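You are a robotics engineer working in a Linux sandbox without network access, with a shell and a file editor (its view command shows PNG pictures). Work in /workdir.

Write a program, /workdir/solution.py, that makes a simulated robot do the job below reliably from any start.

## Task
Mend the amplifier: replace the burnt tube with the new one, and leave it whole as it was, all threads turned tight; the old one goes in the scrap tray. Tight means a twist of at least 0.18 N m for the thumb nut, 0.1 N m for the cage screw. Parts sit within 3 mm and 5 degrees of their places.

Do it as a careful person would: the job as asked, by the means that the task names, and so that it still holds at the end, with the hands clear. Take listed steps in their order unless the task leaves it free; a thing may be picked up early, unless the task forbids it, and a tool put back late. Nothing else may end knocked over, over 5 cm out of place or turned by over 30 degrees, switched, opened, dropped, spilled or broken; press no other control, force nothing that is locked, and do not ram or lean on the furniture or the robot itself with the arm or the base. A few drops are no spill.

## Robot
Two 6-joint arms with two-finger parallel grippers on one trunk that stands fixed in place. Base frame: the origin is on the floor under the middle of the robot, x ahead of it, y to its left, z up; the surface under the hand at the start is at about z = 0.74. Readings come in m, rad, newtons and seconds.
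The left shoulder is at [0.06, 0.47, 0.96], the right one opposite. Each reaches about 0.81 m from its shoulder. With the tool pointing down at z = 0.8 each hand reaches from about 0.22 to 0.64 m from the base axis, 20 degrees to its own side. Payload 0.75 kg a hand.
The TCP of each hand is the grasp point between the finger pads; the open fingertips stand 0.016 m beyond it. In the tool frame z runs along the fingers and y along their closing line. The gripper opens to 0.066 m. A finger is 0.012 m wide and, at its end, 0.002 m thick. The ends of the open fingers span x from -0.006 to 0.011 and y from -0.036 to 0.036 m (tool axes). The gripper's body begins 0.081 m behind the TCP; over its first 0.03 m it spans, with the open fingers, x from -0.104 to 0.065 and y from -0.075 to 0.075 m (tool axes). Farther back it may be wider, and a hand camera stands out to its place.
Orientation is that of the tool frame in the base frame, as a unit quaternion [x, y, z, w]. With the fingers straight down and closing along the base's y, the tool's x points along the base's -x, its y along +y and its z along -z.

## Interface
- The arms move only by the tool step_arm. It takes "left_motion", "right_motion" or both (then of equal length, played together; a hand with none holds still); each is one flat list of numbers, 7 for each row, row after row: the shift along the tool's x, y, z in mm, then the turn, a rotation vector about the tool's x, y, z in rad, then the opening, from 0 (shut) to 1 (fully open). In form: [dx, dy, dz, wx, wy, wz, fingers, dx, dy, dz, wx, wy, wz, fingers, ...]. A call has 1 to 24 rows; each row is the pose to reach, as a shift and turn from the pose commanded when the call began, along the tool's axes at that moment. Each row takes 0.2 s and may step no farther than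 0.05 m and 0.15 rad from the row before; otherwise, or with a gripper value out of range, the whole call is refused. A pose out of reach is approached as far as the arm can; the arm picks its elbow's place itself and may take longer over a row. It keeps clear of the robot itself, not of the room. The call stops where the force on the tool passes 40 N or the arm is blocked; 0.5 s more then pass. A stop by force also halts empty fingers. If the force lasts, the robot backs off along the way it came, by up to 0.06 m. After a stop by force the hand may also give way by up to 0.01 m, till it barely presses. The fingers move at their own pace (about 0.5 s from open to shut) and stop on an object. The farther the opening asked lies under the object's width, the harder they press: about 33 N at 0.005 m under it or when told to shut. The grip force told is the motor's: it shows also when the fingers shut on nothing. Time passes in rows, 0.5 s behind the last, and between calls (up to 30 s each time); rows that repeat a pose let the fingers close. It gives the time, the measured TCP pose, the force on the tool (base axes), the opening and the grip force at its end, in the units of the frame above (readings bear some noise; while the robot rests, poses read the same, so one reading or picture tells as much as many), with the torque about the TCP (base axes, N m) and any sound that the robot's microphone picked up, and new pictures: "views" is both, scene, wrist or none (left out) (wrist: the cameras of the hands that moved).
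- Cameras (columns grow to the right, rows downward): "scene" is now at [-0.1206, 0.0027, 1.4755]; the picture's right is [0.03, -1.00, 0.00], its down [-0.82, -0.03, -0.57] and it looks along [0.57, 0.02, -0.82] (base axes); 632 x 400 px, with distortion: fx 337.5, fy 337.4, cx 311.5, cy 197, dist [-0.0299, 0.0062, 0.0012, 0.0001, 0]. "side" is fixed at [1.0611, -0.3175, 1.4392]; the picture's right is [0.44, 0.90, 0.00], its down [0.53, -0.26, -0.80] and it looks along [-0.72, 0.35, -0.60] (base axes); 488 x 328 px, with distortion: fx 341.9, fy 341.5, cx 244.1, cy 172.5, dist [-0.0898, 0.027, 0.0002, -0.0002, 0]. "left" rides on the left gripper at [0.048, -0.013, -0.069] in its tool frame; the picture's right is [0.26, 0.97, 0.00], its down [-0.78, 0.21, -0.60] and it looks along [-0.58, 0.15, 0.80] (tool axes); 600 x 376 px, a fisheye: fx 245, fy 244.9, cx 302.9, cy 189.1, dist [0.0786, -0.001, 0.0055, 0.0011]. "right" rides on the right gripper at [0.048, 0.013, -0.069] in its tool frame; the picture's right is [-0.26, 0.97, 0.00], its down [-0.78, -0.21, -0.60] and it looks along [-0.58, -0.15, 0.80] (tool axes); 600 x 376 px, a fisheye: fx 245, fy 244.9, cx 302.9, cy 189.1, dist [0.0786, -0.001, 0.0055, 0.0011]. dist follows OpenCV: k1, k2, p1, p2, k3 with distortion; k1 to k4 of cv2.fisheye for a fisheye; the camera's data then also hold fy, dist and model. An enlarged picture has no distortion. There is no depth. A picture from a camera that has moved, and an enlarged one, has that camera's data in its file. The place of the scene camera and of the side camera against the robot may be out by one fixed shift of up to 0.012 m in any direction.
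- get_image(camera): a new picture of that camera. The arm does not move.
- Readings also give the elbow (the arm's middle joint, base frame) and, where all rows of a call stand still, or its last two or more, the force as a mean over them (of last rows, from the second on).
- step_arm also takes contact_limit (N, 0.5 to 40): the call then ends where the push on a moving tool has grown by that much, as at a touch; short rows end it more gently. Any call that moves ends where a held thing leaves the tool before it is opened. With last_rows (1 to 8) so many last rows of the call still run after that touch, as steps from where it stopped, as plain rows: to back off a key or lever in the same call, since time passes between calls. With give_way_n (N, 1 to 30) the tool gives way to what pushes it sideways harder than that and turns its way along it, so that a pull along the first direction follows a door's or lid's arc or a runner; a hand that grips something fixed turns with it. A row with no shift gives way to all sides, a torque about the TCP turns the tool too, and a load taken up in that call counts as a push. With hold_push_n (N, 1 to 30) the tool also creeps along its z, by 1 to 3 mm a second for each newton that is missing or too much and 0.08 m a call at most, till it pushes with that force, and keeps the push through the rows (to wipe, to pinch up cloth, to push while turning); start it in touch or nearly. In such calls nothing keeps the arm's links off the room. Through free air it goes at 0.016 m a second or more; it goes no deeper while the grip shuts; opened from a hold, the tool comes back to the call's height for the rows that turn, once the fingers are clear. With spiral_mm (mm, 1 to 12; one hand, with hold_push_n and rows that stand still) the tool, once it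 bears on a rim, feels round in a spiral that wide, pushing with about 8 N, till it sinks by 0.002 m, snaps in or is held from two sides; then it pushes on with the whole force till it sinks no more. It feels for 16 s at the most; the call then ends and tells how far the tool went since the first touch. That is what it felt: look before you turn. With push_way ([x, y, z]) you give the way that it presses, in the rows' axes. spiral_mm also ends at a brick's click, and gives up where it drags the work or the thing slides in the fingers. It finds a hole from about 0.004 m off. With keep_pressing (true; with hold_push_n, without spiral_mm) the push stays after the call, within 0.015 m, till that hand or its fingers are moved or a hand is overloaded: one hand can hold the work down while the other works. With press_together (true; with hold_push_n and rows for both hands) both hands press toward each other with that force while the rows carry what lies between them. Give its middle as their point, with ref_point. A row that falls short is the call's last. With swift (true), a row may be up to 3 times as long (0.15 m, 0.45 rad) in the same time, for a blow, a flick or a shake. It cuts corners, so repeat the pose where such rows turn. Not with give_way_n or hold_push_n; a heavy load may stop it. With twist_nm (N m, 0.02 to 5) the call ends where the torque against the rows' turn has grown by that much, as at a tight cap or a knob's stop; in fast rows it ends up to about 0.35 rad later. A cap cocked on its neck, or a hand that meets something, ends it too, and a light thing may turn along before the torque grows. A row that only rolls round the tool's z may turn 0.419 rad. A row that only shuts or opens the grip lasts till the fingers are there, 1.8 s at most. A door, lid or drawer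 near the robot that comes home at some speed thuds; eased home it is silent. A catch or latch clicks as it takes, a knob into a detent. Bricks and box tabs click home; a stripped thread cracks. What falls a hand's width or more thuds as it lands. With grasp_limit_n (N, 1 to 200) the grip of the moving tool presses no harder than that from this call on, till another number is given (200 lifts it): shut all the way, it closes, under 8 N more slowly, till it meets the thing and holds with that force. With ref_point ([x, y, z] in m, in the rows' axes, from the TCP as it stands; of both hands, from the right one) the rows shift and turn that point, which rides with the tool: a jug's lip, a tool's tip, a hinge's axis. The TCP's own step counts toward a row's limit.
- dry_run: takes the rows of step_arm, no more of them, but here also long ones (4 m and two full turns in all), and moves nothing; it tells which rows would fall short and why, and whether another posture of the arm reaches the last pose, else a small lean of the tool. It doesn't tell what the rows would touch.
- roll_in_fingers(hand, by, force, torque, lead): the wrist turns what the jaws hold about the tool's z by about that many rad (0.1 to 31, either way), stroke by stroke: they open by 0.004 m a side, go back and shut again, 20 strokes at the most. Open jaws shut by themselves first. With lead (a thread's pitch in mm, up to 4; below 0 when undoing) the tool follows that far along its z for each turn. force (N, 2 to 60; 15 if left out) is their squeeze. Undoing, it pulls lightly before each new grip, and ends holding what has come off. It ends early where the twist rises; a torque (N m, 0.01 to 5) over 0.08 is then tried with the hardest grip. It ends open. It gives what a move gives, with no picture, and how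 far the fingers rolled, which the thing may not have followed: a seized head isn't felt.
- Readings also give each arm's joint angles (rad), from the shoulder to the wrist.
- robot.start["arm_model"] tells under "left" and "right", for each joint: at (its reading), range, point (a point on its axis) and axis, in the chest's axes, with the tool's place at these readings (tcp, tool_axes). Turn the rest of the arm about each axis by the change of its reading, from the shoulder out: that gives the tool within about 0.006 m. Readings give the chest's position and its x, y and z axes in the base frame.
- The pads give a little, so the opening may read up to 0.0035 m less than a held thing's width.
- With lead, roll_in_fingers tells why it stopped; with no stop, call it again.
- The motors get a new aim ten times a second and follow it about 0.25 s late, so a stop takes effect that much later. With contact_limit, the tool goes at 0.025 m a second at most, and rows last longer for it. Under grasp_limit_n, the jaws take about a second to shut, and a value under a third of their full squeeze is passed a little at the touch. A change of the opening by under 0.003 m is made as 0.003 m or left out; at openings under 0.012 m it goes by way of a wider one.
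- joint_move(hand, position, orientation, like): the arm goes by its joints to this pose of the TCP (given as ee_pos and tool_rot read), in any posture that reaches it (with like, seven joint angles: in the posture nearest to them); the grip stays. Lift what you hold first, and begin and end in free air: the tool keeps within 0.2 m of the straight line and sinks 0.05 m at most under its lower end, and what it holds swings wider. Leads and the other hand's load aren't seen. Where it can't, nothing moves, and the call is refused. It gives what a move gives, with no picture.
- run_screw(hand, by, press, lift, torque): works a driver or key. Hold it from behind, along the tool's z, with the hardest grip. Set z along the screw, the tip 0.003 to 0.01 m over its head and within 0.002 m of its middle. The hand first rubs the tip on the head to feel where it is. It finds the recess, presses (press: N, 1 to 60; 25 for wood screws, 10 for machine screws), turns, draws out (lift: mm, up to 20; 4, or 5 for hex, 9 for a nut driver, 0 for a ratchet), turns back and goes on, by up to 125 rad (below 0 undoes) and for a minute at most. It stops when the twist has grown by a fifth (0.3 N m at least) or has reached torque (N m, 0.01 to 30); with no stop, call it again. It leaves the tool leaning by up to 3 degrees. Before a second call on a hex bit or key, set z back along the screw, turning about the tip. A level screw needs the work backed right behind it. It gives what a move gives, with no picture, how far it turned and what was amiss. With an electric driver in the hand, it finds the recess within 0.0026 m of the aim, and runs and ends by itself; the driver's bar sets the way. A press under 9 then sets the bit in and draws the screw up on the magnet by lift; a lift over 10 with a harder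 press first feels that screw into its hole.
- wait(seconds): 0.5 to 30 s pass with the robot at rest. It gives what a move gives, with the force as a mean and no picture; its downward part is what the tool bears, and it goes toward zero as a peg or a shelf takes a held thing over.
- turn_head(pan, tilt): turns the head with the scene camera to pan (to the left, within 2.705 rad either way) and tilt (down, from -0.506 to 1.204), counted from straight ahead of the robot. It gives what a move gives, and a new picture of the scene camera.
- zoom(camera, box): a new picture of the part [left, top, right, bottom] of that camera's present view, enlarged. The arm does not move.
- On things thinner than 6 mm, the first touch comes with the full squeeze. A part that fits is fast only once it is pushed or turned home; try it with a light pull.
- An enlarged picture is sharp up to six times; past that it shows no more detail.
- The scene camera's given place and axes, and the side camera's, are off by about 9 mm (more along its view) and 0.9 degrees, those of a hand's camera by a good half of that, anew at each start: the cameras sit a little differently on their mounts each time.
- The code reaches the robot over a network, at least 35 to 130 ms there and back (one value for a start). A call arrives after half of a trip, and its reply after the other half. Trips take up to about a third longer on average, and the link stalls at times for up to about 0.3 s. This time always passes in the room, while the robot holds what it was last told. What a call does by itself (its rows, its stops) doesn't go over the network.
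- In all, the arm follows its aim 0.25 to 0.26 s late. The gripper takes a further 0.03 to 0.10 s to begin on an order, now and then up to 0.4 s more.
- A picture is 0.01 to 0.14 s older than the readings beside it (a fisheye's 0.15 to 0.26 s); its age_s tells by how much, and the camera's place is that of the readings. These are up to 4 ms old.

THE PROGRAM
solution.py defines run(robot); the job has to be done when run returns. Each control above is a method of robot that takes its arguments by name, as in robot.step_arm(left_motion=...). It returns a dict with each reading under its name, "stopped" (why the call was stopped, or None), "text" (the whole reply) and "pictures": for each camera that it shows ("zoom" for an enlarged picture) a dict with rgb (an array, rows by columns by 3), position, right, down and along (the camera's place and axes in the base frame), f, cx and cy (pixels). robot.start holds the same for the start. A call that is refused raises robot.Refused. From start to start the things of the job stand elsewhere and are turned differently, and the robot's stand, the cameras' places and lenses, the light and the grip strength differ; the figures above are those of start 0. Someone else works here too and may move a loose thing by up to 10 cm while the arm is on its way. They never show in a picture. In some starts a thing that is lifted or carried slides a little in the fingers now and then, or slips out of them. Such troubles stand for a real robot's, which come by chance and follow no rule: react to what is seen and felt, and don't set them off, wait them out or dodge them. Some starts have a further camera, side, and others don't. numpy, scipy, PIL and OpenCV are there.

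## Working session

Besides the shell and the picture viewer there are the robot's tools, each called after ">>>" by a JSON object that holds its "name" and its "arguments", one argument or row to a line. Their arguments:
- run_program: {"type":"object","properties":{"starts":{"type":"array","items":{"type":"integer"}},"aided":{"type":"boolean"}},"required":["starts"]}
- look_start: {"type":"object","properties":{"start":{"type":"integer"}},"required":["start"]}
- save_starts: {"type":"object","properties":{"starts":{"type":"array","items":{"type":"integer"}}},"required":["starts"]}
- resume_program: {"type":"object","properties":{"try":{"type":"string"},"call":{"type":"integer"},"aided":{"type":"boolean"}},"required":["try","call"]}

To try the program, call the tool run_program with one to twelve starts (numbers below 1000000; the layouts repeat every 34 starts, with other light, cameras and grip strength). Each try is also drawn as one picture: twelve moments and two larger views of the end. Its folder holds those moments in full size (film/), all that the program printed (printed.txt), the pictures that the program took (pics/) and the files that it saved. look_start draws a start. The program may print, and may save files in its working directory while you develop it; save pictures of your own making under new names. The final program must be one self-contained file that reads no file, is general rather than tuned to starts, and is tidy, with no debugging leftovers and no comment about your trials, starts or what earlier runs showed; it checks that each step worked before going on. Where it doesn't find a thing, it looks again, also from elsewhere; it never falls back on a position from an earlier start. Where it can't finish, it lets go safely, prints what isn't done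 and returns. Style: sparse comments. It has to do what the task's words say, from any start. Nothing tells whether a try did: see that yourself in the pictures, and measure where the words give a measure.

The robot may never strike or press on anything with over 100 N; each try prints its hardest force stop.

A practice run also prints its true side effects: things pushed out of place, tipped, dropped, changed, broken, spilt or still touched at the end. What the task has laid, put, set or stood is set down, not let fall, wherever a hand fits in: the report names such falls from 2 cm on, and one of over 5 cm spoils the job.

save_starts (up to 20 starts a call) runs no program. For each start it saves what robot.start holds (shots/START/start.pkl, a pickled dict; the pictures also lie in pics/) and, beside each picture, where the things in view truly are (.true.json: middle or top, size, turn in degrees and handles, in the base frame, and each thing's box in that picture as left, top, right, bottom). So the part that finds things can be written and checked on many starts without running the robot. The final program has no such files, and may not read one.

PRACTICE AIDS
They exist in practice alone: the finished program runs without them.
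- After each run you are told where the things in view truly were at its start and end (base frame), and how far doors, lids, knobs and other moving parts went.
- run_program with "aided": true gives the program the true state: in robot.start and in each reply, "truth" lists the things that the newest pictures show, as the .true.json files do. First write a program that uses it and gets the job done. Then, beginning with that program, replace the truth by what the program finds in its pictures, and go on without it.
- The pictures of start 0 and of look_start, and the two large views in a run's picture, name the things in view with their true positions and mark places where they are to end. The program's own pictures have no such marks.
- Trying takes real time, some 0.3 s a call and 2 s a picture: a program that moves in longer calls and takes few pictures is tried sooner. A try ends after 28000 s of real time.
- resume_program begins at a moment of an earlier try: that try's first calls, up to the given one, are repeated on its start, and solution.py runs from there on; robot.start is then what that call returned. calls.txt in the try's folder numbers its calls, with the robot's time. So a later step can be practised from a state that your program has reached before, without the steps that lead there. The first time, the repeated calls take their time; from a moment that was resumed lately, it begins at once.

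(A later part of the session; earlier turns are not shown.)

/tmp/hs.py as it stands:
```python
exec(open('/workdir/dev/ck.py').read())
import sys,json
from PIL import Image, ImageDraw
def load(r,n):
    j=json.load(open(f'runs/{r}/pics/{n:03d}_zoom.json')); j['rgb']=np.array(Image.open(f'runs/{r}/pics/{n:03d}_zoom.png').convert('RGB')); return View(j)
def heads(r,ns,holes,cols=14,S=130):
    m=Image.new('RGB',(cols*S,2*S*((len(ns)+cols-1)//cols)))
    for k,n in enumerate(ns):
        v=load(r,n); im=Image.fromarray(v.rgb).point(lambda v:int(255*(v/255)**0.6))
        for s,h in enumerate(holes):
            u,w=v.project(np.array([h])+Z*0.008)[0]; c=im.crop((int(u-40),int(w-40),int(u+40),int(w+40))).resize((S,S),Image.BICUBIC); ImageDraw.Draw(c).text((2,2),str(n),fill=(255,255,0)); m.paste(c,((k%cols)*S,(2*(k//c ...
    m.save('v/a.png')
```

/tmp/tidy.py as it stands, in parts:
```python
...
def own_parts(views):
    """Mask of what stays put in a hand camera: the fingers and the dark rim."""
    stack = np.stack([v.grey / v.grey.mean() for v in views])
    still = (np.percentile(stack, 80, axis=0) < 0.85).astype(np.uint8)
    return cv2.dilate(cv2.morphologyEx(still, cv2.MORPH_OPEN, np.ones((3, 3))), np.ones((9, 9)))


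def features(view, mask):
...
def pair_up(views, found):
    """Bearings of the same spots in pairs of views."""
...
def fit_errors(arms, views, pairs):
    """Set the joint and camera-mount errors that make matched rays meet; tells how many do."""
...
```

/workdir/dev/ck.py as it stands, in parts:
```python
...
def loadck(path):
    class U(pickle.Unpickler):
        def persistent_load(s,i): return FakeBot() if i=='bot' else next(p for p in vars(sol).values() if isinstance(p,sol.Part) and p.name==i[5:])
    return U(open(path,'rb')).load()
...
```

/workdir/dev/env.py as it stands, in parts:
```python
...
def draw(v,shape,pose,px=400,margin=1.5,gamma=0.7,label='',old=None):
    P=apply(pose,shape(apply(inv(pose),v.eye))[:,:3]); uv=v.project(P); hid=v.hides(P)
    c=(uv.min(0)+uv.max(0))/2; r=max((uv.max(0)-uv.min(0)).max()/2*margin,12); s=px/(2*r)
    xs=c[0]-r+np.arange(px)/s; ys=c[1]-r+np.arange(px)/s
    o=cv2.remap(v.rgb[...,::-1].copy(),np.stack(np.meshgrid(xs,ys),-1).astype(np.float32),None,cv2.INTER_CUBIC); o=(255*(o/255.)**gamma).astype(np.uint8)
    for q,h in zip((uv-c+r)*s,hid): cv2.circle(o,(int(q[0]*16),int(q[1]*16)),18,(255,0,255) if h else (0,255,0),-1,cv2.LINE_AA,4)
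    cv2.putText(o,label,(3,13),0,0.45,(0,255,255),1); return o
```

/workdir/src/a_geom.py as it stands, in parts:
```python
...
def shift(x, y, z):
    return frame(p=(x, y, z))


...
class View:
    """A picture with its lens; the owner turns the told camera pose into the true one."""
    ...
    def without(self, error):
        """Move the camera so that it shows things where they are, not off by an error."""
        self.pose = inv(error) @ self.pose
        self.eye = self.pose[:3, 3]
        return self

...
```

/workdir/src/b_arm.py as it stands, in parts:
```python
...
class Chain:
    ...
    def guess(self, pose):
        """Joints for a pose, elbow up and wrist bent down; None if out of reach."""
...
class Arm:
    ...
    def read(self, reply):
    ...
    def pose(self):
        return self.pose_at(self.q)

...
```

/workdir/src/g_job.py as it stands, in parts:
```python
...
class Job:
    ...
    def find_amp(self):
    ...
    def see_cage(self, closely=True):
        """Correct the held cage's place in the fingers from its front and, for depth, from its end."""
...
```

```bash
cd /workdir && cat > /tmp/re2.py <<'E'
exec(open('/tmp/hs.py').read())
np.set_printoptions(linewidth=200,suppress=True,precision=1)
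def pic(r,name,arm=None):
    j=json.load(open(f'runs/{r}/pics/{name}.json')); j['rgb']=np.array(Image.open(f'runs/{r}/pics/{name}.png').convert('RGB'))
    if arm is not None:
        arm.q=arm.chain.guess(View(j).told@inv(arm.eye)); arm.width=0.066
    return View(j,arm)
def rebuild(r,ck):
    job=loadck(_g.glob(f'runs/{ck}/ck_*_cal.pkl')[0]); cell=job.cell
    names=sorted(os.path.basename(f)[:-4] for f in _g.glob(f'runs/{r}/pics/0??_*.png'))
    for a in cell.arms: a.errors=np.zeros(12)
    zooms=[n for n in names if 'zoom' in n][:3]
    views=[pic(r,n,job.left if 'left' in n else job.right) for n in names if '000'<n[:3]<zooms[0][:3]]
    for v in views: v.tube=None
    job.views = {arm: [view for view in views if view.owner is arm] for arm in cell.arms}
    masks = {arm: sol.own_parts(own) for arm, own in job.views.items()}
    sol.fit_errors(cell.arms, views, sol.pair_up(views, [sol.features(view, masks[view.owner]) for view in views]))
    job.rest=lambda arm:None; todo=list(zooms)
    job.end_view=lambda cage: pic(r,todo.pop(0),job.right).without(job.end_error)
    job.front_view=lambda cage: pic(r,todo.pop(0)).without(job.head_error)
    job.find_amp()
    return job,todo
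def replay(job,todo,r,ns):
    amp=job.amp[job.left]; arm=job.left; arm.held=inv(arm.pose)@amp@shift(0,0,0.017)
    for n in ns:
        todo+=[f'{n-1}_zoom',f'{n}_zoom']; sol.note=lambda *a: print(n,*a); job.see_cage()
E
python - <<'E'
exec(open('/tmp/re2.py').read())
def fl(shape,pose,views,shifts,turns=(0,0,0),grain=0.2,**k):
    M,q=_fit(shape,pose,views,shifts,turns,grain,**k)
    if shape in (sol.cage_frame_shape,sol.cage_face_shape) and len(views)==1 and views[0].owner is not None: g=gap(pose,M); print('   ',shape.__name__,round(q,2),g[:3]@pose[:3,:3]*1000,np.degrees(g[3:]@pose[:3,:3]))
    return M,q
sol.fit=fl
for r,ck,ns in (('102_start650','103_start650',(644,647,650,653,680,683,714,717)),('102_start646','103_start646',(684,687,690,710,713,737,740))):
    job,todo=rebuild(r,ck); replay(job,todo,r,ns)
    v=pic(r,'059_zoom' if os.path.exists(f'runs/{r}/pics/059_zoom.png') else '058_zoom',job.right).without(job.end_error); cv2.imwrite(f'/tmp/end_{r}.png',draw(v,sol.cage_face_shape,job.amp[job.left],700))
E
```

```text
    cage_frame_shape 0.54 [-1.6 -1.7  0.5] [-0.9 -0.6 -0.6]
    cage_face_shape 0.53 [-0.8  0.5 -0.8] [0.6 0.3 0.2]
644 heads 1.65 [[0.5, 1.7, 14.5], [1.2, 1.1, 13.8]] [ 0.1 -0.4  0.4] frame [[0.3, 2.3], [0.6, 0.7]]
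647 heads 1.64 [[0.9, 1.4, 10.1], [1.4, 1.0, 9.7]] [ 0.1 -0.3  0.5] frame [[0.7, 2.4], [1.0, 0.6]]
650 heads 1.65 [[1.0, 2.4, 7.3], [-0.3, 0.0, 7.2]] [ 0.2 -0.3  0.2] frame [[0.2, 2.1], [0.5, 1.3]]
653 heads 1.63 [[0.4, 1.9, 6.4], [0.1, 0.0, 3.8]] [-0.  -1.   0.1] frame [[0.8, 1.4], [1.1, 0.9]]
680 heads 1.65 [[1.2, 2.0, 10.1], [1.7, 0.8, 11.1]] [0.2 0.2 0.2] frame [[0.5, 2.8], [0.8, 2.0]]
683 heads 1.69 [[1.2, 2.8, 7.6], [0.7, 2.7, 6.4]] [ 0.  -0.5  0.2] frame [[0.7, 2.3], [1.0, 1.6]]
714 heads 1.63 [[0.6, 2.0, 10.9], [0.1, 1.1, 8.9]] [-0.  -0.7  0.3] frame [[0.4, 3.1], [0.7, 2.0]]
717 heads 1.65 [[0.8, 3.5, 8.5], [0.1, -0.0, 5.9]] [-0.1 -0.8  0.5] frame [[0.4, 2.9], [0.7, 0.9]]
    cage_frame_shape 0.6 [-1.7 -1.3 -1.4] [-0.1 -0.6  0.3]
    cage_face_shape 0.6 [0.2 0.1 0.4] [ 0.1  0.1 -0.1]
717 seat (0.817881726556354, 0.8380809194511838) [ -0.7 -12.5   9.   -7.3   2.   -4.7]
717 seat (0.8220167458057404, 0.828730078207122) [-0.1 -0.1  0.  -1.9  1.  -2.3]
684 heads 1.64 [[1.1, -1.0, 13.5], [-0.7, -0.3, 12.4]] [-0.3  0.  -0.3] frame [[0.3, -0.0], [0.2, 1.4]]
687 heads 1.64 [[-0.5, 2.4, 9.1], [-0.4, -0.1, 8.4]] [-0.2 -0.  -0.3] frame [[0.3, 0.2], [0.2, 1.8]]
690 heads 1.56 [[-1.8, 5.1, 5.6], [-0.2, 0.0, 6.0]] [ 0.1 -0.1 -0.1] frame [[-0.0, 0.1], [-0.1, 0.9]]
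710 heads 1.64 [[0.5, 1.2, 10.5], [-1.2, 0.7, 9.7]] [-0.2  0.   0.3] frame [[0.2, 1.0], [0.1, 0.2]]
713 heads 1.63 [[-0.1, 0.6, 8.7], [-0.3, -0.9, 7.8]] [-0.3 -0.1  0.4] frame [[-0.1, 1.3], [-0.3, 0.4]]
737 heads 1.63 [[-0.0, 0.2, 11.6], [-0.1, -0.5, 11.9]] [0.1 0.1 0.1] frame [[0.8, 1.0], [0.7, 1.1]]
740 heads 1.62 [[-0.1, -0.0, 9.3], [-0.2, 1.9, 9.3]] [0.  0.  0.1] frame [[0.6, 1.0], [0.5, 1.1]]
```

```bash
cd /workdir && ls && wc -l src/*.py && sed -n 380,640p src/g_job.py
```

```text
__pycache__
build.py
dev
mont.py
old
pics
runs
shots
solution.py
src
start0
v
   280 src/a_geom.py
   397 src/b_arm.py
    76 src/c_calib.py
   121 src/d_fit.py
   129 src/d_parts.py
   216 src/e_find.py
   117 src/f_thread.py
  1048 src/g_job.py
    12 src/h_run.py
  2396 total
        """Whether the camera finds the nut or the bar about where it was first held; if so, its place in the fingers is corrected."""
        arm, (_, held, first, clear) = self.left, self.homes[part]
        arm.held[1, 3] = held[1, 3]
        seen, merit = self.in_hand(part, arm.held @ inv(held) @ first, ((4, 1, 1), (0, 0, 0)), ((6, 1, 10), (0, 10, 0)))
        if merit > 0.62 * clear:
            arm.held = held @ inv(first) @ seen
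        return merit > 0.62 * clear

    def pull_off_stud(self, part, pose):
        """Lift a gripped part straight off the stud, noting how it sat; tells whether it came."""
        arm = self.left
        arm.held, start = inv(arm.pose) @ pose, arm.pose
        if self.cell.fallen is None:
            self.grips[part] = shift(*-inv(arm.held)[:2, 3], 0) @ inv(arm.held)
            self.homes[part] = pose, arm.held, *self.in_hand(part, arm.held, ((2, 2, 1), (0, 0, 2 * (part is BAR))))
        arm.go(moved(start, Z * 0.016), step=0.004, hold=1)
        if (arm.pose - start)[2, 3] < 0.006 or not arm.holds(part.grip):
            return False
        arm.go(arm.raised(start, 0.045), step=0.008)
        return True

    def put_over_stud(self, part, entry):
        """Fetch a part and bring it down over the stud, which it meets at a height."""
        arm, home = self.left, self.homes[part][0]
        self.obtain(part)
        arm.travel(arm.raised(home @ inv(arm.held), 0.045), HIGH - 0.02, step=0.02, hold=1)
        for _ in range(4):
            if not self.sits_well(part):
                self.park(part)
                raise Trouble(f'the {part.name} has shifted in the fingers')
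            height = self.insert(arm, home @ inv(arm.held), arm.held[:3, 3], entry)
            if height < 0.003 and self.sits_well(part) and norm((arm.pose @ arm.held - home)[:2, 3]) < 0.007:
                return
            arm.go(arm.raised(arm.pose, 0.03), step=0.008, hold=1)
        raise Trouble(f'the {part.name} does not go over the stud')

    def insert(self, arm, pose, point, entry, depth=0.0):
        """Lower a held part past an entry, feeling round if it rests there; tells how high it has stayed."""
        arm.hover(moved(pose, Z * (entry + 0.006)), point=point, within=1.0 * MM, upright=0.25)
        first = max(entry - 0.008, depth)
        if arm.lower(moved(pose, Z * first), 0.002, point) + first < entry - 0.004:
            return arm.lower(moved(pose, Z * depth), 0.004, point) + depth
        arm.feel_in()
        return arm.height(point) - apply(pose, point)[2]

    # ------------------------------------------------------------ the cage

    def front_view(self, cage):
        corners = apply(self.head_error @ cage, [(x, y, z) for x in (-0.126, 0.126) for y, z in ((-0.051, -0.124), (-0.051, 0), (0.03, 0))])
        return self.cell.zoom(None, corners, 0.04 if self.holes is None else 0.025).without(self.head_error)

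    def end_view(self, cage):
        arm = self.right
        pose = arm.leaned(self.amp[arm] @ END_VIEW, 0.5)
        if norm((pose - arm.pose)[:3, 3]) > 0.04:
            arm.set_grip(OPEN)
            arm.travel(pose, HIGH + 0.03, hold=2)
        corners = apply(cage, [(x, y, z) for y in (-0.051, 0.051) for x, z in ((0.126, -0.124), (0.126, 0), (-0.126, 0))])
        return self.cell.zoom(arm, corners, 0.02).without(self.end_error)

    def note_seat(self):
        """Learn where the head's and the right hand's camera see the seated cage and its screws."""
        amp = self.amp[self.left]
        self.rest(self.left)
        view = self.end_view(amp)
        cage = fit(cage_frame_shape, self.amp[self.right], [view], (7, 7, 7), (2, 1, 2), 0.6)[0]
        self.end_error = fit(cage_face_shape, cage, [view], (2, 2, 2), (1, 1, 1), 0.3)[0] @ inv(amp)
        self.rest(self.right)
        for _ in range(2):
            view = self.front_view(amp)
            cage = seated_cage(amp, view)
            if cage is None:
                self.cell.turn_head(0.05, -0.04)
                raise Trouble('the head camera does not make out the cage')
            note('seat', screw_heads(cage, view)[1], gap(amp, cage) * 1000)
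            self.head_error, self.holes = self.head_error @ cage @ inv(amp), apply(amp @ inv(cage), screw_heads(cage, view)[0])

    def see_cage(self, closely=True):
        """Correct the held cage's place in the fingers from its front and, for depth, from its end."""
        arm = self.left
        cage = arm.pose @ arm.held
        views = ([self.end_view(cage)] if closely else []) + [self.front_view(cage)]
        cage, merit = held_cage(cage, views[-1])
        if closely:
            cage = fit(cage_frame_shape, cage, views, (2, 7, 7), (2.5, 1, 1.5), 0.6)[0]
            cage = fit(cage_face_shape, cage, views, (2, 2, 2), (1, 1, 1), 0.3)[0]
        if merit > 0.95:
            arm.held = inv(arm.pose) @ cage
        cage, seat = arm.pose @ arm.held, self.amp[arm][2, 3]
        self.front, self.heads = views[-1], screw_heads(cage, views[-1], lowest=seat + TURNS * PITCH)[0]
        self.rises = np.array([(cage @ post)[2, 3] - seat for post in POSTS])
        note('heads', round(merit, 2), (np.c_[((self.heads - self.holes) @ self.amp[arm][:3, :3])[:, :2], self.rises] * 1000).round(1).tolist(), np.degrees(gap(cage, self.amp[arm])[3:]).round(1), 'frame', (((apply(cage, [p[:3, 3] for p in POSTS]) - self.holes) @ self.amp[arm][:3, :3])[:, :2] * 1000).round(1).tolist())
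        return cage

    def lift_cage(self):
        arm, amp = self.left, self.amp[self.left]
        self.rest(self.right)
        grips = [shift(0, 0, 0.022) @ frame(rot(-Y * lean) @ DOWN) for lean in np.arange(0, 0.85, 0.02)]
        self.grips[CAGE] = next((g for g in grips if arm.bend(moved(amp @ g, Z * 0.145)) > 0.75), grips[-1])
        self.grasp(arm, amp @ self.grips[CAGE], amp, CAGE.grip, 0.026, 0.024, 2 * MM)
        seated, arm.load = arm.pose, Z * 3.0
        arm.go(moved(seated, Z * 0.018), step=0.004, hold=1)
        self.see_cage(False)
        if self.rises.min() < 0.009:
            arm.go(seated, step=0.004)
            arm.let_go(CAGE.grip + 0.02)
            for post in np.flatnonzero(self.rises < 0.009):
                self.undo_screw(post, 1.0)
            raise Trouble('the cage was held down')
        arm.go(*[moved(seated, Z * up - 0.004 * amp[:3, 1]) for up in (0.04, 0.145)], step=0.012)

    def missed_posts(self, hanging, targets):
        """Which screws have tipped or been pushed up since they hung free, as they are when their tips miss the holes."""
        changed = [tipped(before, (self.front, head)) for before, head in zip(hanging, self.heads)]
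        note('tipped', changed)
        apart = np.minimum(*(norm((self.heads - places)[:, :2]) for places in (self.holes, targets)))
        return (self.rises < TOUCH) & (changed | (apart > np.where(self.rises < 0.008, 1.8, 2.6) * MM))

    def line_up_cage(self):
        """Lower the cage in steps till both screws have entered their posts; tells the hand's pose at the seat."""
        arm, amp = self.left, self.amp[self.left]
        self.see_cage()
        goal, targets, hanging = amp @ inv(arm.held), self.holes.copy(), [(self.front, head) for head in self.heads]
        for attempt in range(30):
            arm.hover(moved(goal, Z * 0.022), point=arm.held[:3, 3], within=1.0 * MM, upright=0.25)
            for up in (0.017, 0.0125, 0.009, 0.0075, 0.006, 0.0045, 0.002):
                arm.lower(moved(goal, Z * up), point=arm.held[:3, 3])
                tilt = gap(self.see_cage(), amp)[3:5]
                off = (targets - self.heads) * [1, 1, 0]
                span, yaw = (off[1] - off[0]) @ amp[:3, :2] / 2 / [1, SCREW_SPAN]
                if self.rises.min() > TOUCH:
                    hanging = [(self.front, head) for head in self.heads]
                    within = max(MM, abs(span) + 0.5 * MM) + 0.05 * MM * attempt + MM * (self.rises.min() > 0.015)
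                    if max(norm(off).max(), 0.11 * norm(tilt)) > within:
                        goal = nudged(goal @ arm.held, 0.7 * np.r_[off.mean(0), tilt, yaw]) @ inv(arm.held)
                        break
                elif (missed := self.missed_posts(hanging, targets)).any():
                    # A screw that stands on its post leans away from the hole.
                    sights = self.heads - self.front.eye
                    leans = self.heads + sights * (amp[2, 3] + TOUCH - self.heads[:, 2:]) / sights[:, 2:] - self.holes
                    aside = targets - self.holes - missed[:, None] * 0.8 * MM * unit(leans * [1, 1, 0])
                    targets = self.holes + np.clip(aside, -2 * MM, 2 * MM)
                    note('missed', missed, 'leans', (leans @ amp[:3, :2] * 1000).round(1).tolist(), 'aside', (aside @ amp[:3, :2] * 1000).round(1).tolist())
                    arm.go(moved(arm.pose, Z * 0.016), step=0.003)
                    break
                elif self.rises.max() < 0.0075:
                    return goal
            goal = moved(goal, Z * (amp - goal @ arm.held)[2, 3])
        return goal

    def seat_cage(self):
        """Bring the cage down over its pins; tells whether it is there."""
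        arm, amp = self.left, self.amp[self.left]
        goal = self.line_up_cage()
        for attempt in range(3):
            if attempt == 2:
                arm.feel_in()
            else:
                arm.lower(goal, 0.004, arm.held[:3, 3])
            if max(norm((self.see_cage() - amp)[:2, 3]), *self.rises) < 0.004:
                return True
            if attempt == 0:
                arm.go(amp @ shift(0, 0, 0.008) @ inv(arm.held), step=0.003, hold=1)
                goal = amp @ inv(arm.held)
        return False

    def cage_on(self):
        arm, amp = self.left, self.amp[self.left]
        self.rest(self.right)
        self.obtain(CAGE)
        over = lambda up: amp @ shift(0, -0.0045, up) @ inv(arm.held)
        arm.load, (top, *across) = Z * 3.0, self.cage_way(over(0))
        arm.go(top, step=0.02)
        arm.go(*across, over(0.145), step=0.02, hold=2)
        self.see_cage(False)
        arm.bias = np.zeros(3)
        arm.go(over(0.145), over(0.035), step=0.012, hold=2)
        for _ in range(3):
            if self.seat_cage():
                arm.let_go(CAGE.grip + 0.02)
                return self.rest(self.right)
            arm.go(moved(arm.pose, Z * 0.025), step=0.003, hold=1)
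        raise Trouble('the cage does not go down on its pins')

    # ------------------------------------------------------------ the nut and the bar

    def lift_nut(self):
        arm, amp = self.left, self.amp[self.left]
        arm.set_grip(0.045)
        rise = self.threads[NUT].rise if NUT in self.threads else 0.0
        nut = self.look_round(arm, nut_shape, amp @ STUD @ shift(0, 0, rise), 16, 0.016)
        if nut is None:
            raise Trouble('the thumb nut is not in sight')
        self.deck = moved(amp, (self.tight.setdefault(NUT, nut) - amp @ STUD)[:3, 3] * [1, 1, 0])
        thread = self.threads[NUT] = Thread(arm, (self.deck @ STUD)[:3, 3], NUT.grip, 0.016, rise)
        arm.set_grip(thread.opening)
        arm.hover(thread.pose(arm.q[5], 0.02 + rise), within=1.5 * MM)
        thread.undo(TURNS + 0.3 - rise / PITCH)
        for _ in range(4):
            thread.take(0.0, 0.003)
            if self.pull_off_stud(NUT, flat_pose(*thread.seat + Z * thread.rise, heading(-arm.pose[:, 0]))):
                return
            thread.undo(1)
        raise Trouble('the thumb nut does not come off')

    def nut_on(self):
        self.put_over_stud(NUT, 0.008)
        self.left.set_grip(self.threads[NUT].opening)

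    def do_nut(self):
        arm, thread = self.left, self.threads[NUT]
        arm.set_grip(thread.opening)
        if arm.height() > thread.seat[2] + 0.02:
            arm.travel(thread.pose(0, 0.03), HIGH)
        thread.do_up(0.2)
        self.check_rise(thread, nut_shape, self.tight[NUT], 0.0)

    def bar_grip(self):
        grips = [shift(0, 0, -0.010) @ frame(rot(-Y * lean) @ DOWN) @ shift(-2 * MM, 0, -TIP) for lean in np.arange(0, 0.6, 0.02)]
        return next((g for g in grips if self.left.bend(moved(self.deck @ STUD @ g, Z * 0.045)) > 0.5), grips[-1])

    def lift_bar(self):
        arm, bar = self.left, self.deck @ STUD
        self.grasp(arm, bar @ self.bar_grip(), bar, BAR.grip, 0.014, 0.012)
        if not self.pull_off_stud(BAR, bar):
            arm.let_go(BAR.grip + 0.012)
            raise Trouble('the retainer bar does not come off')

    def bar_on(self):
        self.put_over_stud(BAR, 0.017)
        self.left.let_go(BAR.grip + 0.012)

    # ------------------------------------------------------------ the tubes

    def tube_tops(self):
        """How light it is at the top of each socket's tube."""
        views = self.look_about(self.left, (self.deck @ STUD)[:3, 3], 0.945)
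        cap = np.vstack([ring(13 * np.sin(a), 61 + 13 * np.cos(a))[:, :3] for a in (0.2, 0.4, 0.6)])
        return [np.median([view.sample(view.grey, view.project(apply(self.deck @ socket, cap))) for view in views]) for socket in SOCKETS]

    def find_burnt(self):
        """The burnt tube is the one whose mirror top has gone white."""
        light = self.tube_tops()
        note('light', light)
        self.burnt, self.white, self.part = int(np.argmax(light)), max(light), None

    def seat_room(self, grip):
        """The room round the left hand at a pose on the socket's tube; none if it cannot get there."""
        socket = self.deck @ SOCKETS[self.burnt]
        others = amp_boxes(self.deck) + [box(self.deck @ SOCKETS[1 - self.burnt], (28, 28, 76), (0, 0, 38))]
        pose = socket @ grip
        return clearance(apply(pose, hand_points(GLASS + 0.012)), others) * all(self.left.reaches(moved(pose, Z * up), 0.15) for up in (0, 0.05))

    def seat_grip(self):
        return max((frame(rot(Z * turn)) @ END_GRIP for turn in np.arange(0, 2 * np.pi, np.pi / 8)), key=self.seat_room)

    def pull_tube(self):
        arm, socket = self.left, self.deck @ SOCKETS[self.burnt]
        self.grasp(arm, socket @ self.seat_grip(), socket, GLASS, 0.034, 0.012)
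        start = arm.pose
        for force in (8, 14, 20, 26, 32):
```

```bash
cd /workdir && cat src/b_arm.py
```

```text
# ---------------------------------------------------------------- arms

JOINTS = [0, 1, 3, 4, 5, 6]
BAND = np.array([2.2, 15.5, 6.5, 2.0, 3.0, 2.5]) * MM       # half the dead band of each joint, rad
STIFFNESS = np.array([52.0, 125.0, 220.0, 20.0, 55.0, 10.0])  # N m per rad


class Chain:
    """Kinematics of one arm."""

    def __init__(self, start, side):
        model = start['arm_model'][side]
        chest = frame(np.array(start['chest axes']).T, start['chest position'])
        self.zero = np.array(model['at'])[JOINTS]
        self.points = apply(chest, np.array(model['point'])[JOINTS])
        self.axes = unit(np.array(model['axis'])[JOINTS] @ chest[:3, :3].T)
        self.tool = chest @ frame(square_up(np.array(model['tool_axes']).T), model['tcp'])
        self.low, self.high = np.array(model['range'])[JOINTS].T
        upper, fore = self.points[2] - self.points[1], self.points[4] - self.points[2]
        self.straight = self.zero[2] - swing(upper, fore) @ self.axes[2]
        self.spin = np.sign(self.axes[5] @ self.tool[:3, 2])

    def links(self, q):
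        M, points, axes = np.eye(4), [], []
        for point, axis, turn in zip(self.points, self.axes, q - self.zero):
            points.append(apply(M, point))
            axes.append(M[:3, :3] @ axis)
            M = M @ about(point, axis * turn)
        return M @ self.tool, np.array(points), np.array(axes)

    def forward(self, q):
        return self.links(q)[0]

    def jacobian(self, q):
        M, points, axes = self.links(q)
        return M, np.vstack([np.cross(axes, M[:3, 3] - points).T, axes.T])

    def solve(self, pose, q):
        q = np.array(q, float)
        for _ in range(40):
            M, J = self.jacobian(q)
            error = gap(M, pose)
            if np.abs(error).max() < 1e-6:
                return q
            step = np.linalg.solve(J.T @ J + 1e-6 * np.eye(6), J.T @ error)
            q += step / max(1, np.abs(step).max() / 0.3)
            q[2] = max(q[2], self.straight + 0.02)
        return None

    def guess(self, pose):
        """Joints for a pose, elbow up and wrist bent down; None if out of reach."""
        _, points, _ = self.links(self.zero)
        wrist = apply(pose, apply(inv(self.tool), points[4]))
        q = np.array([self.zero[0], 0.3, 1.2, 0.0, 1.4, 0.0])
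        q[0] += wrap(heading(wrist - points[1]) - heading(points[4] - points[1])) * self.axes[0, 2]
        M = self.forward(q)
        tilt = rot(swing(M[:3, 2], pose[:3, 2])) @ M[:3, :3]
        q[5] = rotvec(pose[:3, :3] @ tilt.T) @ pose[:3, 2] * self.spin
        q = self.solve(pose, q)
        if q is not None:
            q[5] = wrap(q[5])
        return q

    def margin(self, q):
        if q is None:
            return -1.0
        return min((q - self.low).min(), (self.high - q).min(), q[2] - self.straight - 0.12, q[4] - 0.2)


class Arm:
    """One arm. Joint values are those that are read; poses are true ones."""

    def __init__(self, cell, side):
        self.cell, self.side = cell, side
        self.sign = 1 if side == 'left' else -1
        self.chain = Chain(cell.robot.start, side)
        self.errors = np.zeros(12)
        self.grip, self.held = 1.0, None
        self.load, self.bias, self.miss, self.lead = np.zeros(3), np.zeros(3), np.zeros(3), np.zeros(6)
        self.read(cell.robot.start)
        self.aim, self.adrift = self.q.copy(), True
        self.lens = View(cell.robot.start['pictures'][side])
        self.eye = inv(self.chain.tool) @ self.lens.told

    def read(self, reply):
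        get = lambda name: np.array(reply[f'{self.side}_{name}'], float)
        q = get('joint angles')[JOINTS]
        M, J = self.chain.jacobian(q)
        told = frame(Rotation.from_quat(get('tool_rot')).as_matrix(), get('ee_pos'))
        weight = np.array([1 / 0.0001] * 3 + [1 / 0.0007] * 3)
        A = np.vstack([J * weight[:, None], np.eye(6) / 0.0008])
        self.q = q + np.linalg.lstsq(A, np.r_[gap(M, told) * weight, np.zeros(6)], rcond=None)[0]
        self.width, self.squeeze = float(get('gripper_width')), float(get('grip_force'))

    def pose_at(self, q):
        return self.chain.forward(q + self.errors[:6])

    @property
    def pose(self):
        return self.pose_at(self.q)

    @property
    def mount(self):
        return self.eye @ frame(rot(self.errors[9:]), self.errors[6:9])

    def camera_pose(self, view):
        correction = self.pose_at(view.joints) @ inv(self.chain.forward(view.joints))
        return correction @ view.told @ frame(rot(self.errors[9:]), self.errors[6:9])

    def joints_for(self, pose, near=None):
        q = self.chain.guess(pose) if near is None else self.chain.solve(pose, near + self.errors[:6])
        return None if q is None else q - self.errors[:6]

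    def reaches(self, pose, margin=0.1):
        return self.chain.margin(self.joints_for(pose)) > margin

    def bend(self, pose):
        """How far the elbow is from straight at a pose."""
        q = self.joints_for(pose)
        return 0.0 if q is None else q[2] - self.chain.straight

    def allowed(self, pose):
        """Whether the robot lets the hand down to a pose, or would meet itself there."""
        high, low = (self.joints_for(M) for M in (self.raised(pose, 0.15), moved(pose, (-0.004, 0, -0.008))))
        if high is None or low is None:
            return False
        path = [*np.linspace(self.aim, high, 9)[1:], *np.linspace(high, low, 4)[1:]]
        rows = np.reshape(self.rows(path, 0.8), (-1, 7))
        for before, row in zip(rows, rows[1:]):
            row[3:6] = min(row[3:6], row[3:6] - 2 * np.pi * unit(row[3:6]), key=lambda turn: norm(turn - before[3:6]))
        return 'would meet' not in self.cell.call('dry_run', **{f'{self.side}_motion': rows.ravel().tolist()})['text']

    def leaned(self, pose, bend=0.36):
        """The pose, leaning about its fingertips as little as brings it into reach."""
        tips = apply(pose, TIPS)
        away = np.cross(-Z, unit((tips - self.chain.points[1]) * [1, 1, 0]))
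        works = lambda lean: self.bend(about(tips, away * lean) @ pose) > bend
        low, high = 0.0, 0.0 if works(0) else 1.0
        while high - low > 0.003:
            low, high = (low, (low + high) / 2) if works((low + high) / 2) else ((low + high) / 2, high)
        return about(tips, away * high) @ pose

    def raised(self, pose, height):
        return self.leaned(moved(pose, Z * height), 0.22)

    def over(self, tips, roll):
        """An upright hand with its fingertips at a point and its last joint at roll."""
        return self.rolled(self.leaned(frame(DOWN, tips + TIPS), 0.55), roll)

    def rolled(self, pose, roll):
        """The pose turned about its z so that the last joint stands at roll."""
        q = self.joints_for(pose)
        if q is None:
            raise Trouble(f'the {self.side} hand cannot reach {pose[:3, 3].round(3)}')
        return self.pose_at(np.r_[q[:5], roll])

    def rolling(self, aim, to, step=0.41):
        return [np.r_[aim[:5], t] for t in np.linspace(aim[5], to, int(abs(to - aim[5]) / step) + 2)[1:]]

    def three_rolls(self):
        """Rolls that show a thing from all sides, the nearest first."""
        return np.array([2.1, 0, -2.1]) * (1 if self.q[5] > 0 else -1)

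    def roll(self, to, step=0.41, **options):
        self.cell.play({self: self.rolling(self.aim, to, step)}, **options)

    def rows(self, aims, grips):
        back, out = inv(self.chain.forward(self.aim)), []
        for q, grip in zip(aims, np.broadcast_to(grips, len(aims))):
            M = back @ self.chain.forward(q)
            out += [*(M[:3, 3] / MM), *rotvec(M[:3, :3]), grip]
        return [float(v) for v in out]

    def sag(self, q, load=None, point=(0, 0, 0)):
        """How far the aim lies off the joints at rest while the tool exerts a force."""
        M, points, axes = self.chain.links(q + self.errors[:6])
        hand = (points[4] + M[:3, 3]) / 2
        lever = lambda j, at: np.cross(at - points[j], -Z) @ axes[j]
        sag = -np.array([0, 0.033 * (lever(1, points[2]) + lever(1, hand)), 0.02 * lever(2, hand),
                         0.06 * lever(3, hand), 0.03 * lever(4, hand), 0])
        load = self.load if load is None else self.load + load
        return sag + np.cross(axes, apply(M, point) - points) @ load / STIFFNESS

    def led(self, path):
        """Aims that lead the joints along a path through their friction."""
        aims, last, lead = [], self.q, np.clip(self.aim - self.q - self.sag(self.q), -BAND, BAND)
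        for q in path:
            lead = np.clip(lead + 4 * (q - last), -BAND, BAND)
            aims.append(q + self.sag(q) + lead)
            last = q
        return aims

    def need(self, pose):
        q = self.joints_for(pose)
        if self.chain.margin(q) < 0:
            raise Trouble(f'the {self.side} hand cannot reach {pose[:3, 3].round(3)}')
        return q

    def above(self, pose, height, point=TIPS):
        """The pose with a point of the tool raised, leaning a little so that shoulder and elbow both rise."""
        q, goal = self.need(pose), apply(pose, point) + Z * height
        tangent = unit(np.cross(Z, goal - self.chain.points[1]))
        axes = np.array([Z, np.cross(tangent, Z)])
        q[2] = max(q[2] - 1.5 * height, min(q[2], self.chain.straight + 0.2))
        for _ in range(4):
            M, J = self.chain.jacobian(q + self.errors[:6])
            J[:3] += np.cross(J[3:].T, M[:3, :3] @ point).T
            error = np.r_[goal - apply(M, point), axes @ gap(M, pose)[3:]]
            q[[0, 1, 3, 4, 5]] += np.linalg.solve(np.vstack([J[:3], axes @ J[3:]])[:, [0, 1, 3, 4, 5]], error)
        M = self.pose_at(q)
        sound = norm(goal - apply(M, point)) < 0.5 * MM and norm(gap(M, pose)[3:]) < 0.03 + 4 * abs(height) and self.reaches(M, 0)
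        return M if sound else self.raised(pose, height)

    def aim_for(self, pose):
        q = self.need(moved(pose, self.bias))
        return q + self.sag(q) + self.lead

    def place(self, pose, point=TIPS, height=0.014):
        """Come down to a pose from a little way up, each joint from a fixed side, and learn from the miss."""
        if self.adrift:
            self.go(self.above(self.pose, height, point))
            self.cell.anchor(self, self.q + self.sag(self.q))
        run = self.need(self.above(pose, height, point)) - self.need(pose)
        J = self.chain.jacobian(self.q)[1]
        run[[0, 3]] += np.where(np.abs(run[[0, 3]]) < 0.004, [0.005, -0.005 * np.sign(J[:3, 0] @ J[:3, 3])], 0)
        self.lead = np.clip(-4 * run, -BAND, BAND)
        goal = self.aim_for(pose)
        start = goal + run - 2 * self.lead
        path = self.between(self.aim, np.r_[start[:5], self.aim[5]])
        path += [path[-1]] + self.rolling(path[-1], start[5])
        self.drive(path + self.between(start, goal, 0.02), hold=1)
        miss = apply(pose, point) - apply(self.pose, point)
        if not self.adrift:
            gain = np.interp(np.abs(miss), [0.5 * MM, 2 * MM], [0.4, 0.9]) * np.where(miss * self.miss < -4 * MM ** 2, 0.55, 1)
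            self.bias, self.miss = np.clip(self.bias + gain * miss, -0.015, 0.015), miss
        return miss

    def hover(self, pose, height=0.0, point=TIPS, within=0.9 * MM, upright=0.6):
        """Place the hand till the miss is small; upright is the weight of a miss in height."""
        last = 0.0
        for _ in range(7):
            miss = self.place(self.above(pose, height, point), point)
            rests = max(miss[2], last) < -MM and abs(miss[2] - last) < 0.3 * MM
            if rests or norm(miss * [1, 1, upright]) < within:
                return
            last = miss[2]

    def lower(self, pose, beyond=0.0, point=TIPS, step=3 * MM):
        """Go on down from a hover, aiming beyond a pose; tells how far above the pose the hand has stayed."""
        self.drive(self.between(self.aim, self.aim_for(self.above(pose, -beyond, point)), step), hold=1)
        return self.height(point) - apply(pose, point)[2]

    def feel_in(self, force=8):
        """Press down and feel round in a spiral till the held thing sinks."""
        self.cell.play({self: [self.aim] * 2}, hold_push_n=force, spiral_mm=4, push_way=(-self.pose[2, :3]).tolist())
        self.aim, self.adrift = self.q.copy(), True

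    def height(self, point=TIPS):
        return apply(self.pose, point)[2]

    def bear(self, force, point=TIPS):
        """The aim at which the hand stays where it is and pushes down with a force (up, below zero)."""
        way = -np.sign(self.chain.jacobian(self.q)[1][2]) * [0, 1, 1, 0, 0, 0]
        return self.q + self.sag(self.q, -Z * force, point) + way * BAND * np.clip(force / 2, -1, 1)

    def push(self, force, point=TIPS, hold=0):
        self.cell.play({self: self.between(self.aim, self.bear(force, point), 0.008, 0.04)}, hold=hold)

    def route(self, *poses, step=0.03, turn=0.12):
        path, last = [], self.q
        for pose in poses:
            q = self.need(pose)
            path += self.between(last, q, step, turn)
            last = q
        path = self.led(path)
        return self.between(self.aim, path[0], 0.035, 0.13) + path[1:]

    def drive(self, path, hold=0):
        """Play aims that have to be followed to their end."""
        for _ in range(5):
            row = self.cell.play({self: path}, hold)
            if not self.cell.cut:
                return
            # Near full stretch the joints' friction alone can read as a blow.
            if self.q[2] - self.chain.straight > 0.75:
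                break
            rest = path[min(row, len(path)) - 1:]
            path = self.between(self.aim, rest[0]) + rest[1:]
        raise Trouble(self.cell.cut)

    def go(self, *poses, step=0.03, hold=0):
        self.drive(self.route(*poses, step=step), hold)

    def travel(self, pose, over, step=0.03, hold=0):
        """Up, across with the fingertips no lower than over, and down."""
        stops = [self.raised(M, over - apply(M, TIPS)[2]) for M in (self.pose, pose) if apply(M, TIPS)[2] < over - 0.003]
        if self.adrift:
            if self.height() < over - 0.003:
                self.go(stops.pop(0), step=step)
            self.cell.anchor(self, self.q + self.sag(self.q))
        if norm((pose - self.pose)[:3, 3]) > 0.1:
            self.bias = np.zeros(3)
        self.go(*stops, pose, step=step, hold=hold)

    def set_grip(self, width):
        self.grip = float(np.clip(width / OPEN, 0, 1))
        if width:
            self.load, self.held = np.zeros(3), None
        self.cell.play({self: [self.aim]})

    def let_go(self, opening, height=0.04):
        self.set_grip(opening)
        self.go(self.above(self.pose, height), step=0.012)

    def holds(self, width):
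        """Whether the fingers are shut on something of about that width."""
        return self.squeeze > 5 and width - 4 * MM < self.width < width + 2 * MM

    def between(self, a, b, step=0.03, turn=0.12):
        """Joint values along the straight line from joints a to joints b."""
        A, B = self.chain.forward(a), self.chain.forward(b)
        count = max(norm(B[:3, 3] - A[:3, 3]) / step, np.abs(b - a).max() / turn, 1)
        while True:
            path = []
            for t in np.linspace(0, 1, int(np.ceil(count)) + 1)[1:]:
                q = a + (b - a) * t
                line = frame(self.chain.forward(q)[:3, :3], A[:3, 3] + (B[:3, 3] - A[:3, 3]) * t)
                exact = self.chain.solve(line, q)
                path.append(exact if self.chain.margin(exact) > 0 else q)
            poses = [A] + [self.chain.forward(q) for q in path]
            steps = np.array([gap(P, Q) for P, Q in zip(poses, poses[1:])])
            if norm(steps[:, :3]).max() < 0.04 and norm(steps[:, 3:]).max() < 0.135:
                return path
            count *= 1.25


class Cell:
    """The robot: both arms and the head camera."""

    def __init__(self, robot):
        self.robot, self.cut, self.snapped, self.fallen = robot, '', False, None
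        self.arms = self.left, self.right = Arm(self, 'left'), Arm(self, 'right')
        self.head = View(robot.start['pictures']['scene'])

    def call(self, name, **arguments):
        reply = getattr(self.robot, name)(**arguments)
        if 'left_ee_pos' in reply:
            self.snapped |= any(line.startswith('heard') and 'snap' in line for line in reply['text'].splitlines())
            for arm in self.arms:
                arm.read(reply)
        return reply

    def play(self, paths, hold=0, **options):
        """Send joint aims to one or both arms; tells the number of the last row that was begun."""
        length = max(len(p) for p in paths.values()) + hold
        paths = {arm: list(p) + [p[-1]] * (length - len(p)) for arm, p in paths.items()}
        for i in range(0, length, 24):
            rows = {f'{arm.side}_motion': arm.rows(p[i:i + 24], arm.grip) for arm, p in paths.items()}
            reply = self.call('step_arm', **rows, **options)
            self.cut = (reply['stopped'] or 'out of reach' * ('out of reach' in reply['text'])).split(';')[0]
            for arm, p in paths.items():
                arm.aim = arm.q.copy() if self.cut else p[i:i + 24][-1].copy()
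                arm.adrift |= bool(self.cut)
            for arm in self.arms:
                if arm.held is not None and (arm.width < 0.004 or f'({arm.side} hand): the held thing left' in self.cut):
                    raise Lost(arm)
            if self.cut:
                return i + int(row[1] if (row := re.search(r'row (\d+)', self.cut)) else 1)
        return length

    def anchor(self, arm, q):
        """Give the arm an absolute aim, so that the aim is known again."""
        M = arm.chain.forward(q)
        self.call('joint_move', hand=arm.side, position=M[:3, 3].tolist(),
                  orientation=Rotation.from_matrix(M[:3, :3]).as_quat().tolist(), like=np.insert(q, 2, 0).tolist())
        arm.aim, arm.adrift = q.copy(), False

    def turn_head(self, left, downward):
        along = self.head.pose[:3, 2]
        self.head = View(self.call('turn_head', pan=float(heading(along) + left), tilt=float(downward - np.arcsin(along[2])))['pictures']['scene'])

    def look(self, arm):
        view = View(self.call('get_image', camera=arm.side)['pictures'][arm.side], arm)
        view.tube = arm.held
        return view

    def zoom(self, arm, points, radius=0.0):
        """An enlarged picture, by a hand or else by the head, that holds balls of a radius round the points."""
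        lens, eye, camera = (arm.lens, arm.pose @ arm.mount, arm.side) if arm else (self.head, self.head.pose, 'scene')
        points = np.atleast_2d(points)[:, None] + radius * np.vstack([eye[:3, :2].T, -eye[:3, :2].T])
        uv = lens.lens(apply(inv(eye), points.reshape(-1, 3)))
        low, high = np.clip(uv.min(0), 0, lens.size - 30), np.clip(uv.max(0), 30, lens.size)
        high = np.maximum(high, low + 30)
        reply = self.call('zoom', camera=camera, box=[int(v) for v in (*low, *high)])
        return View(reply['pictures']['zoom'], arm)
```

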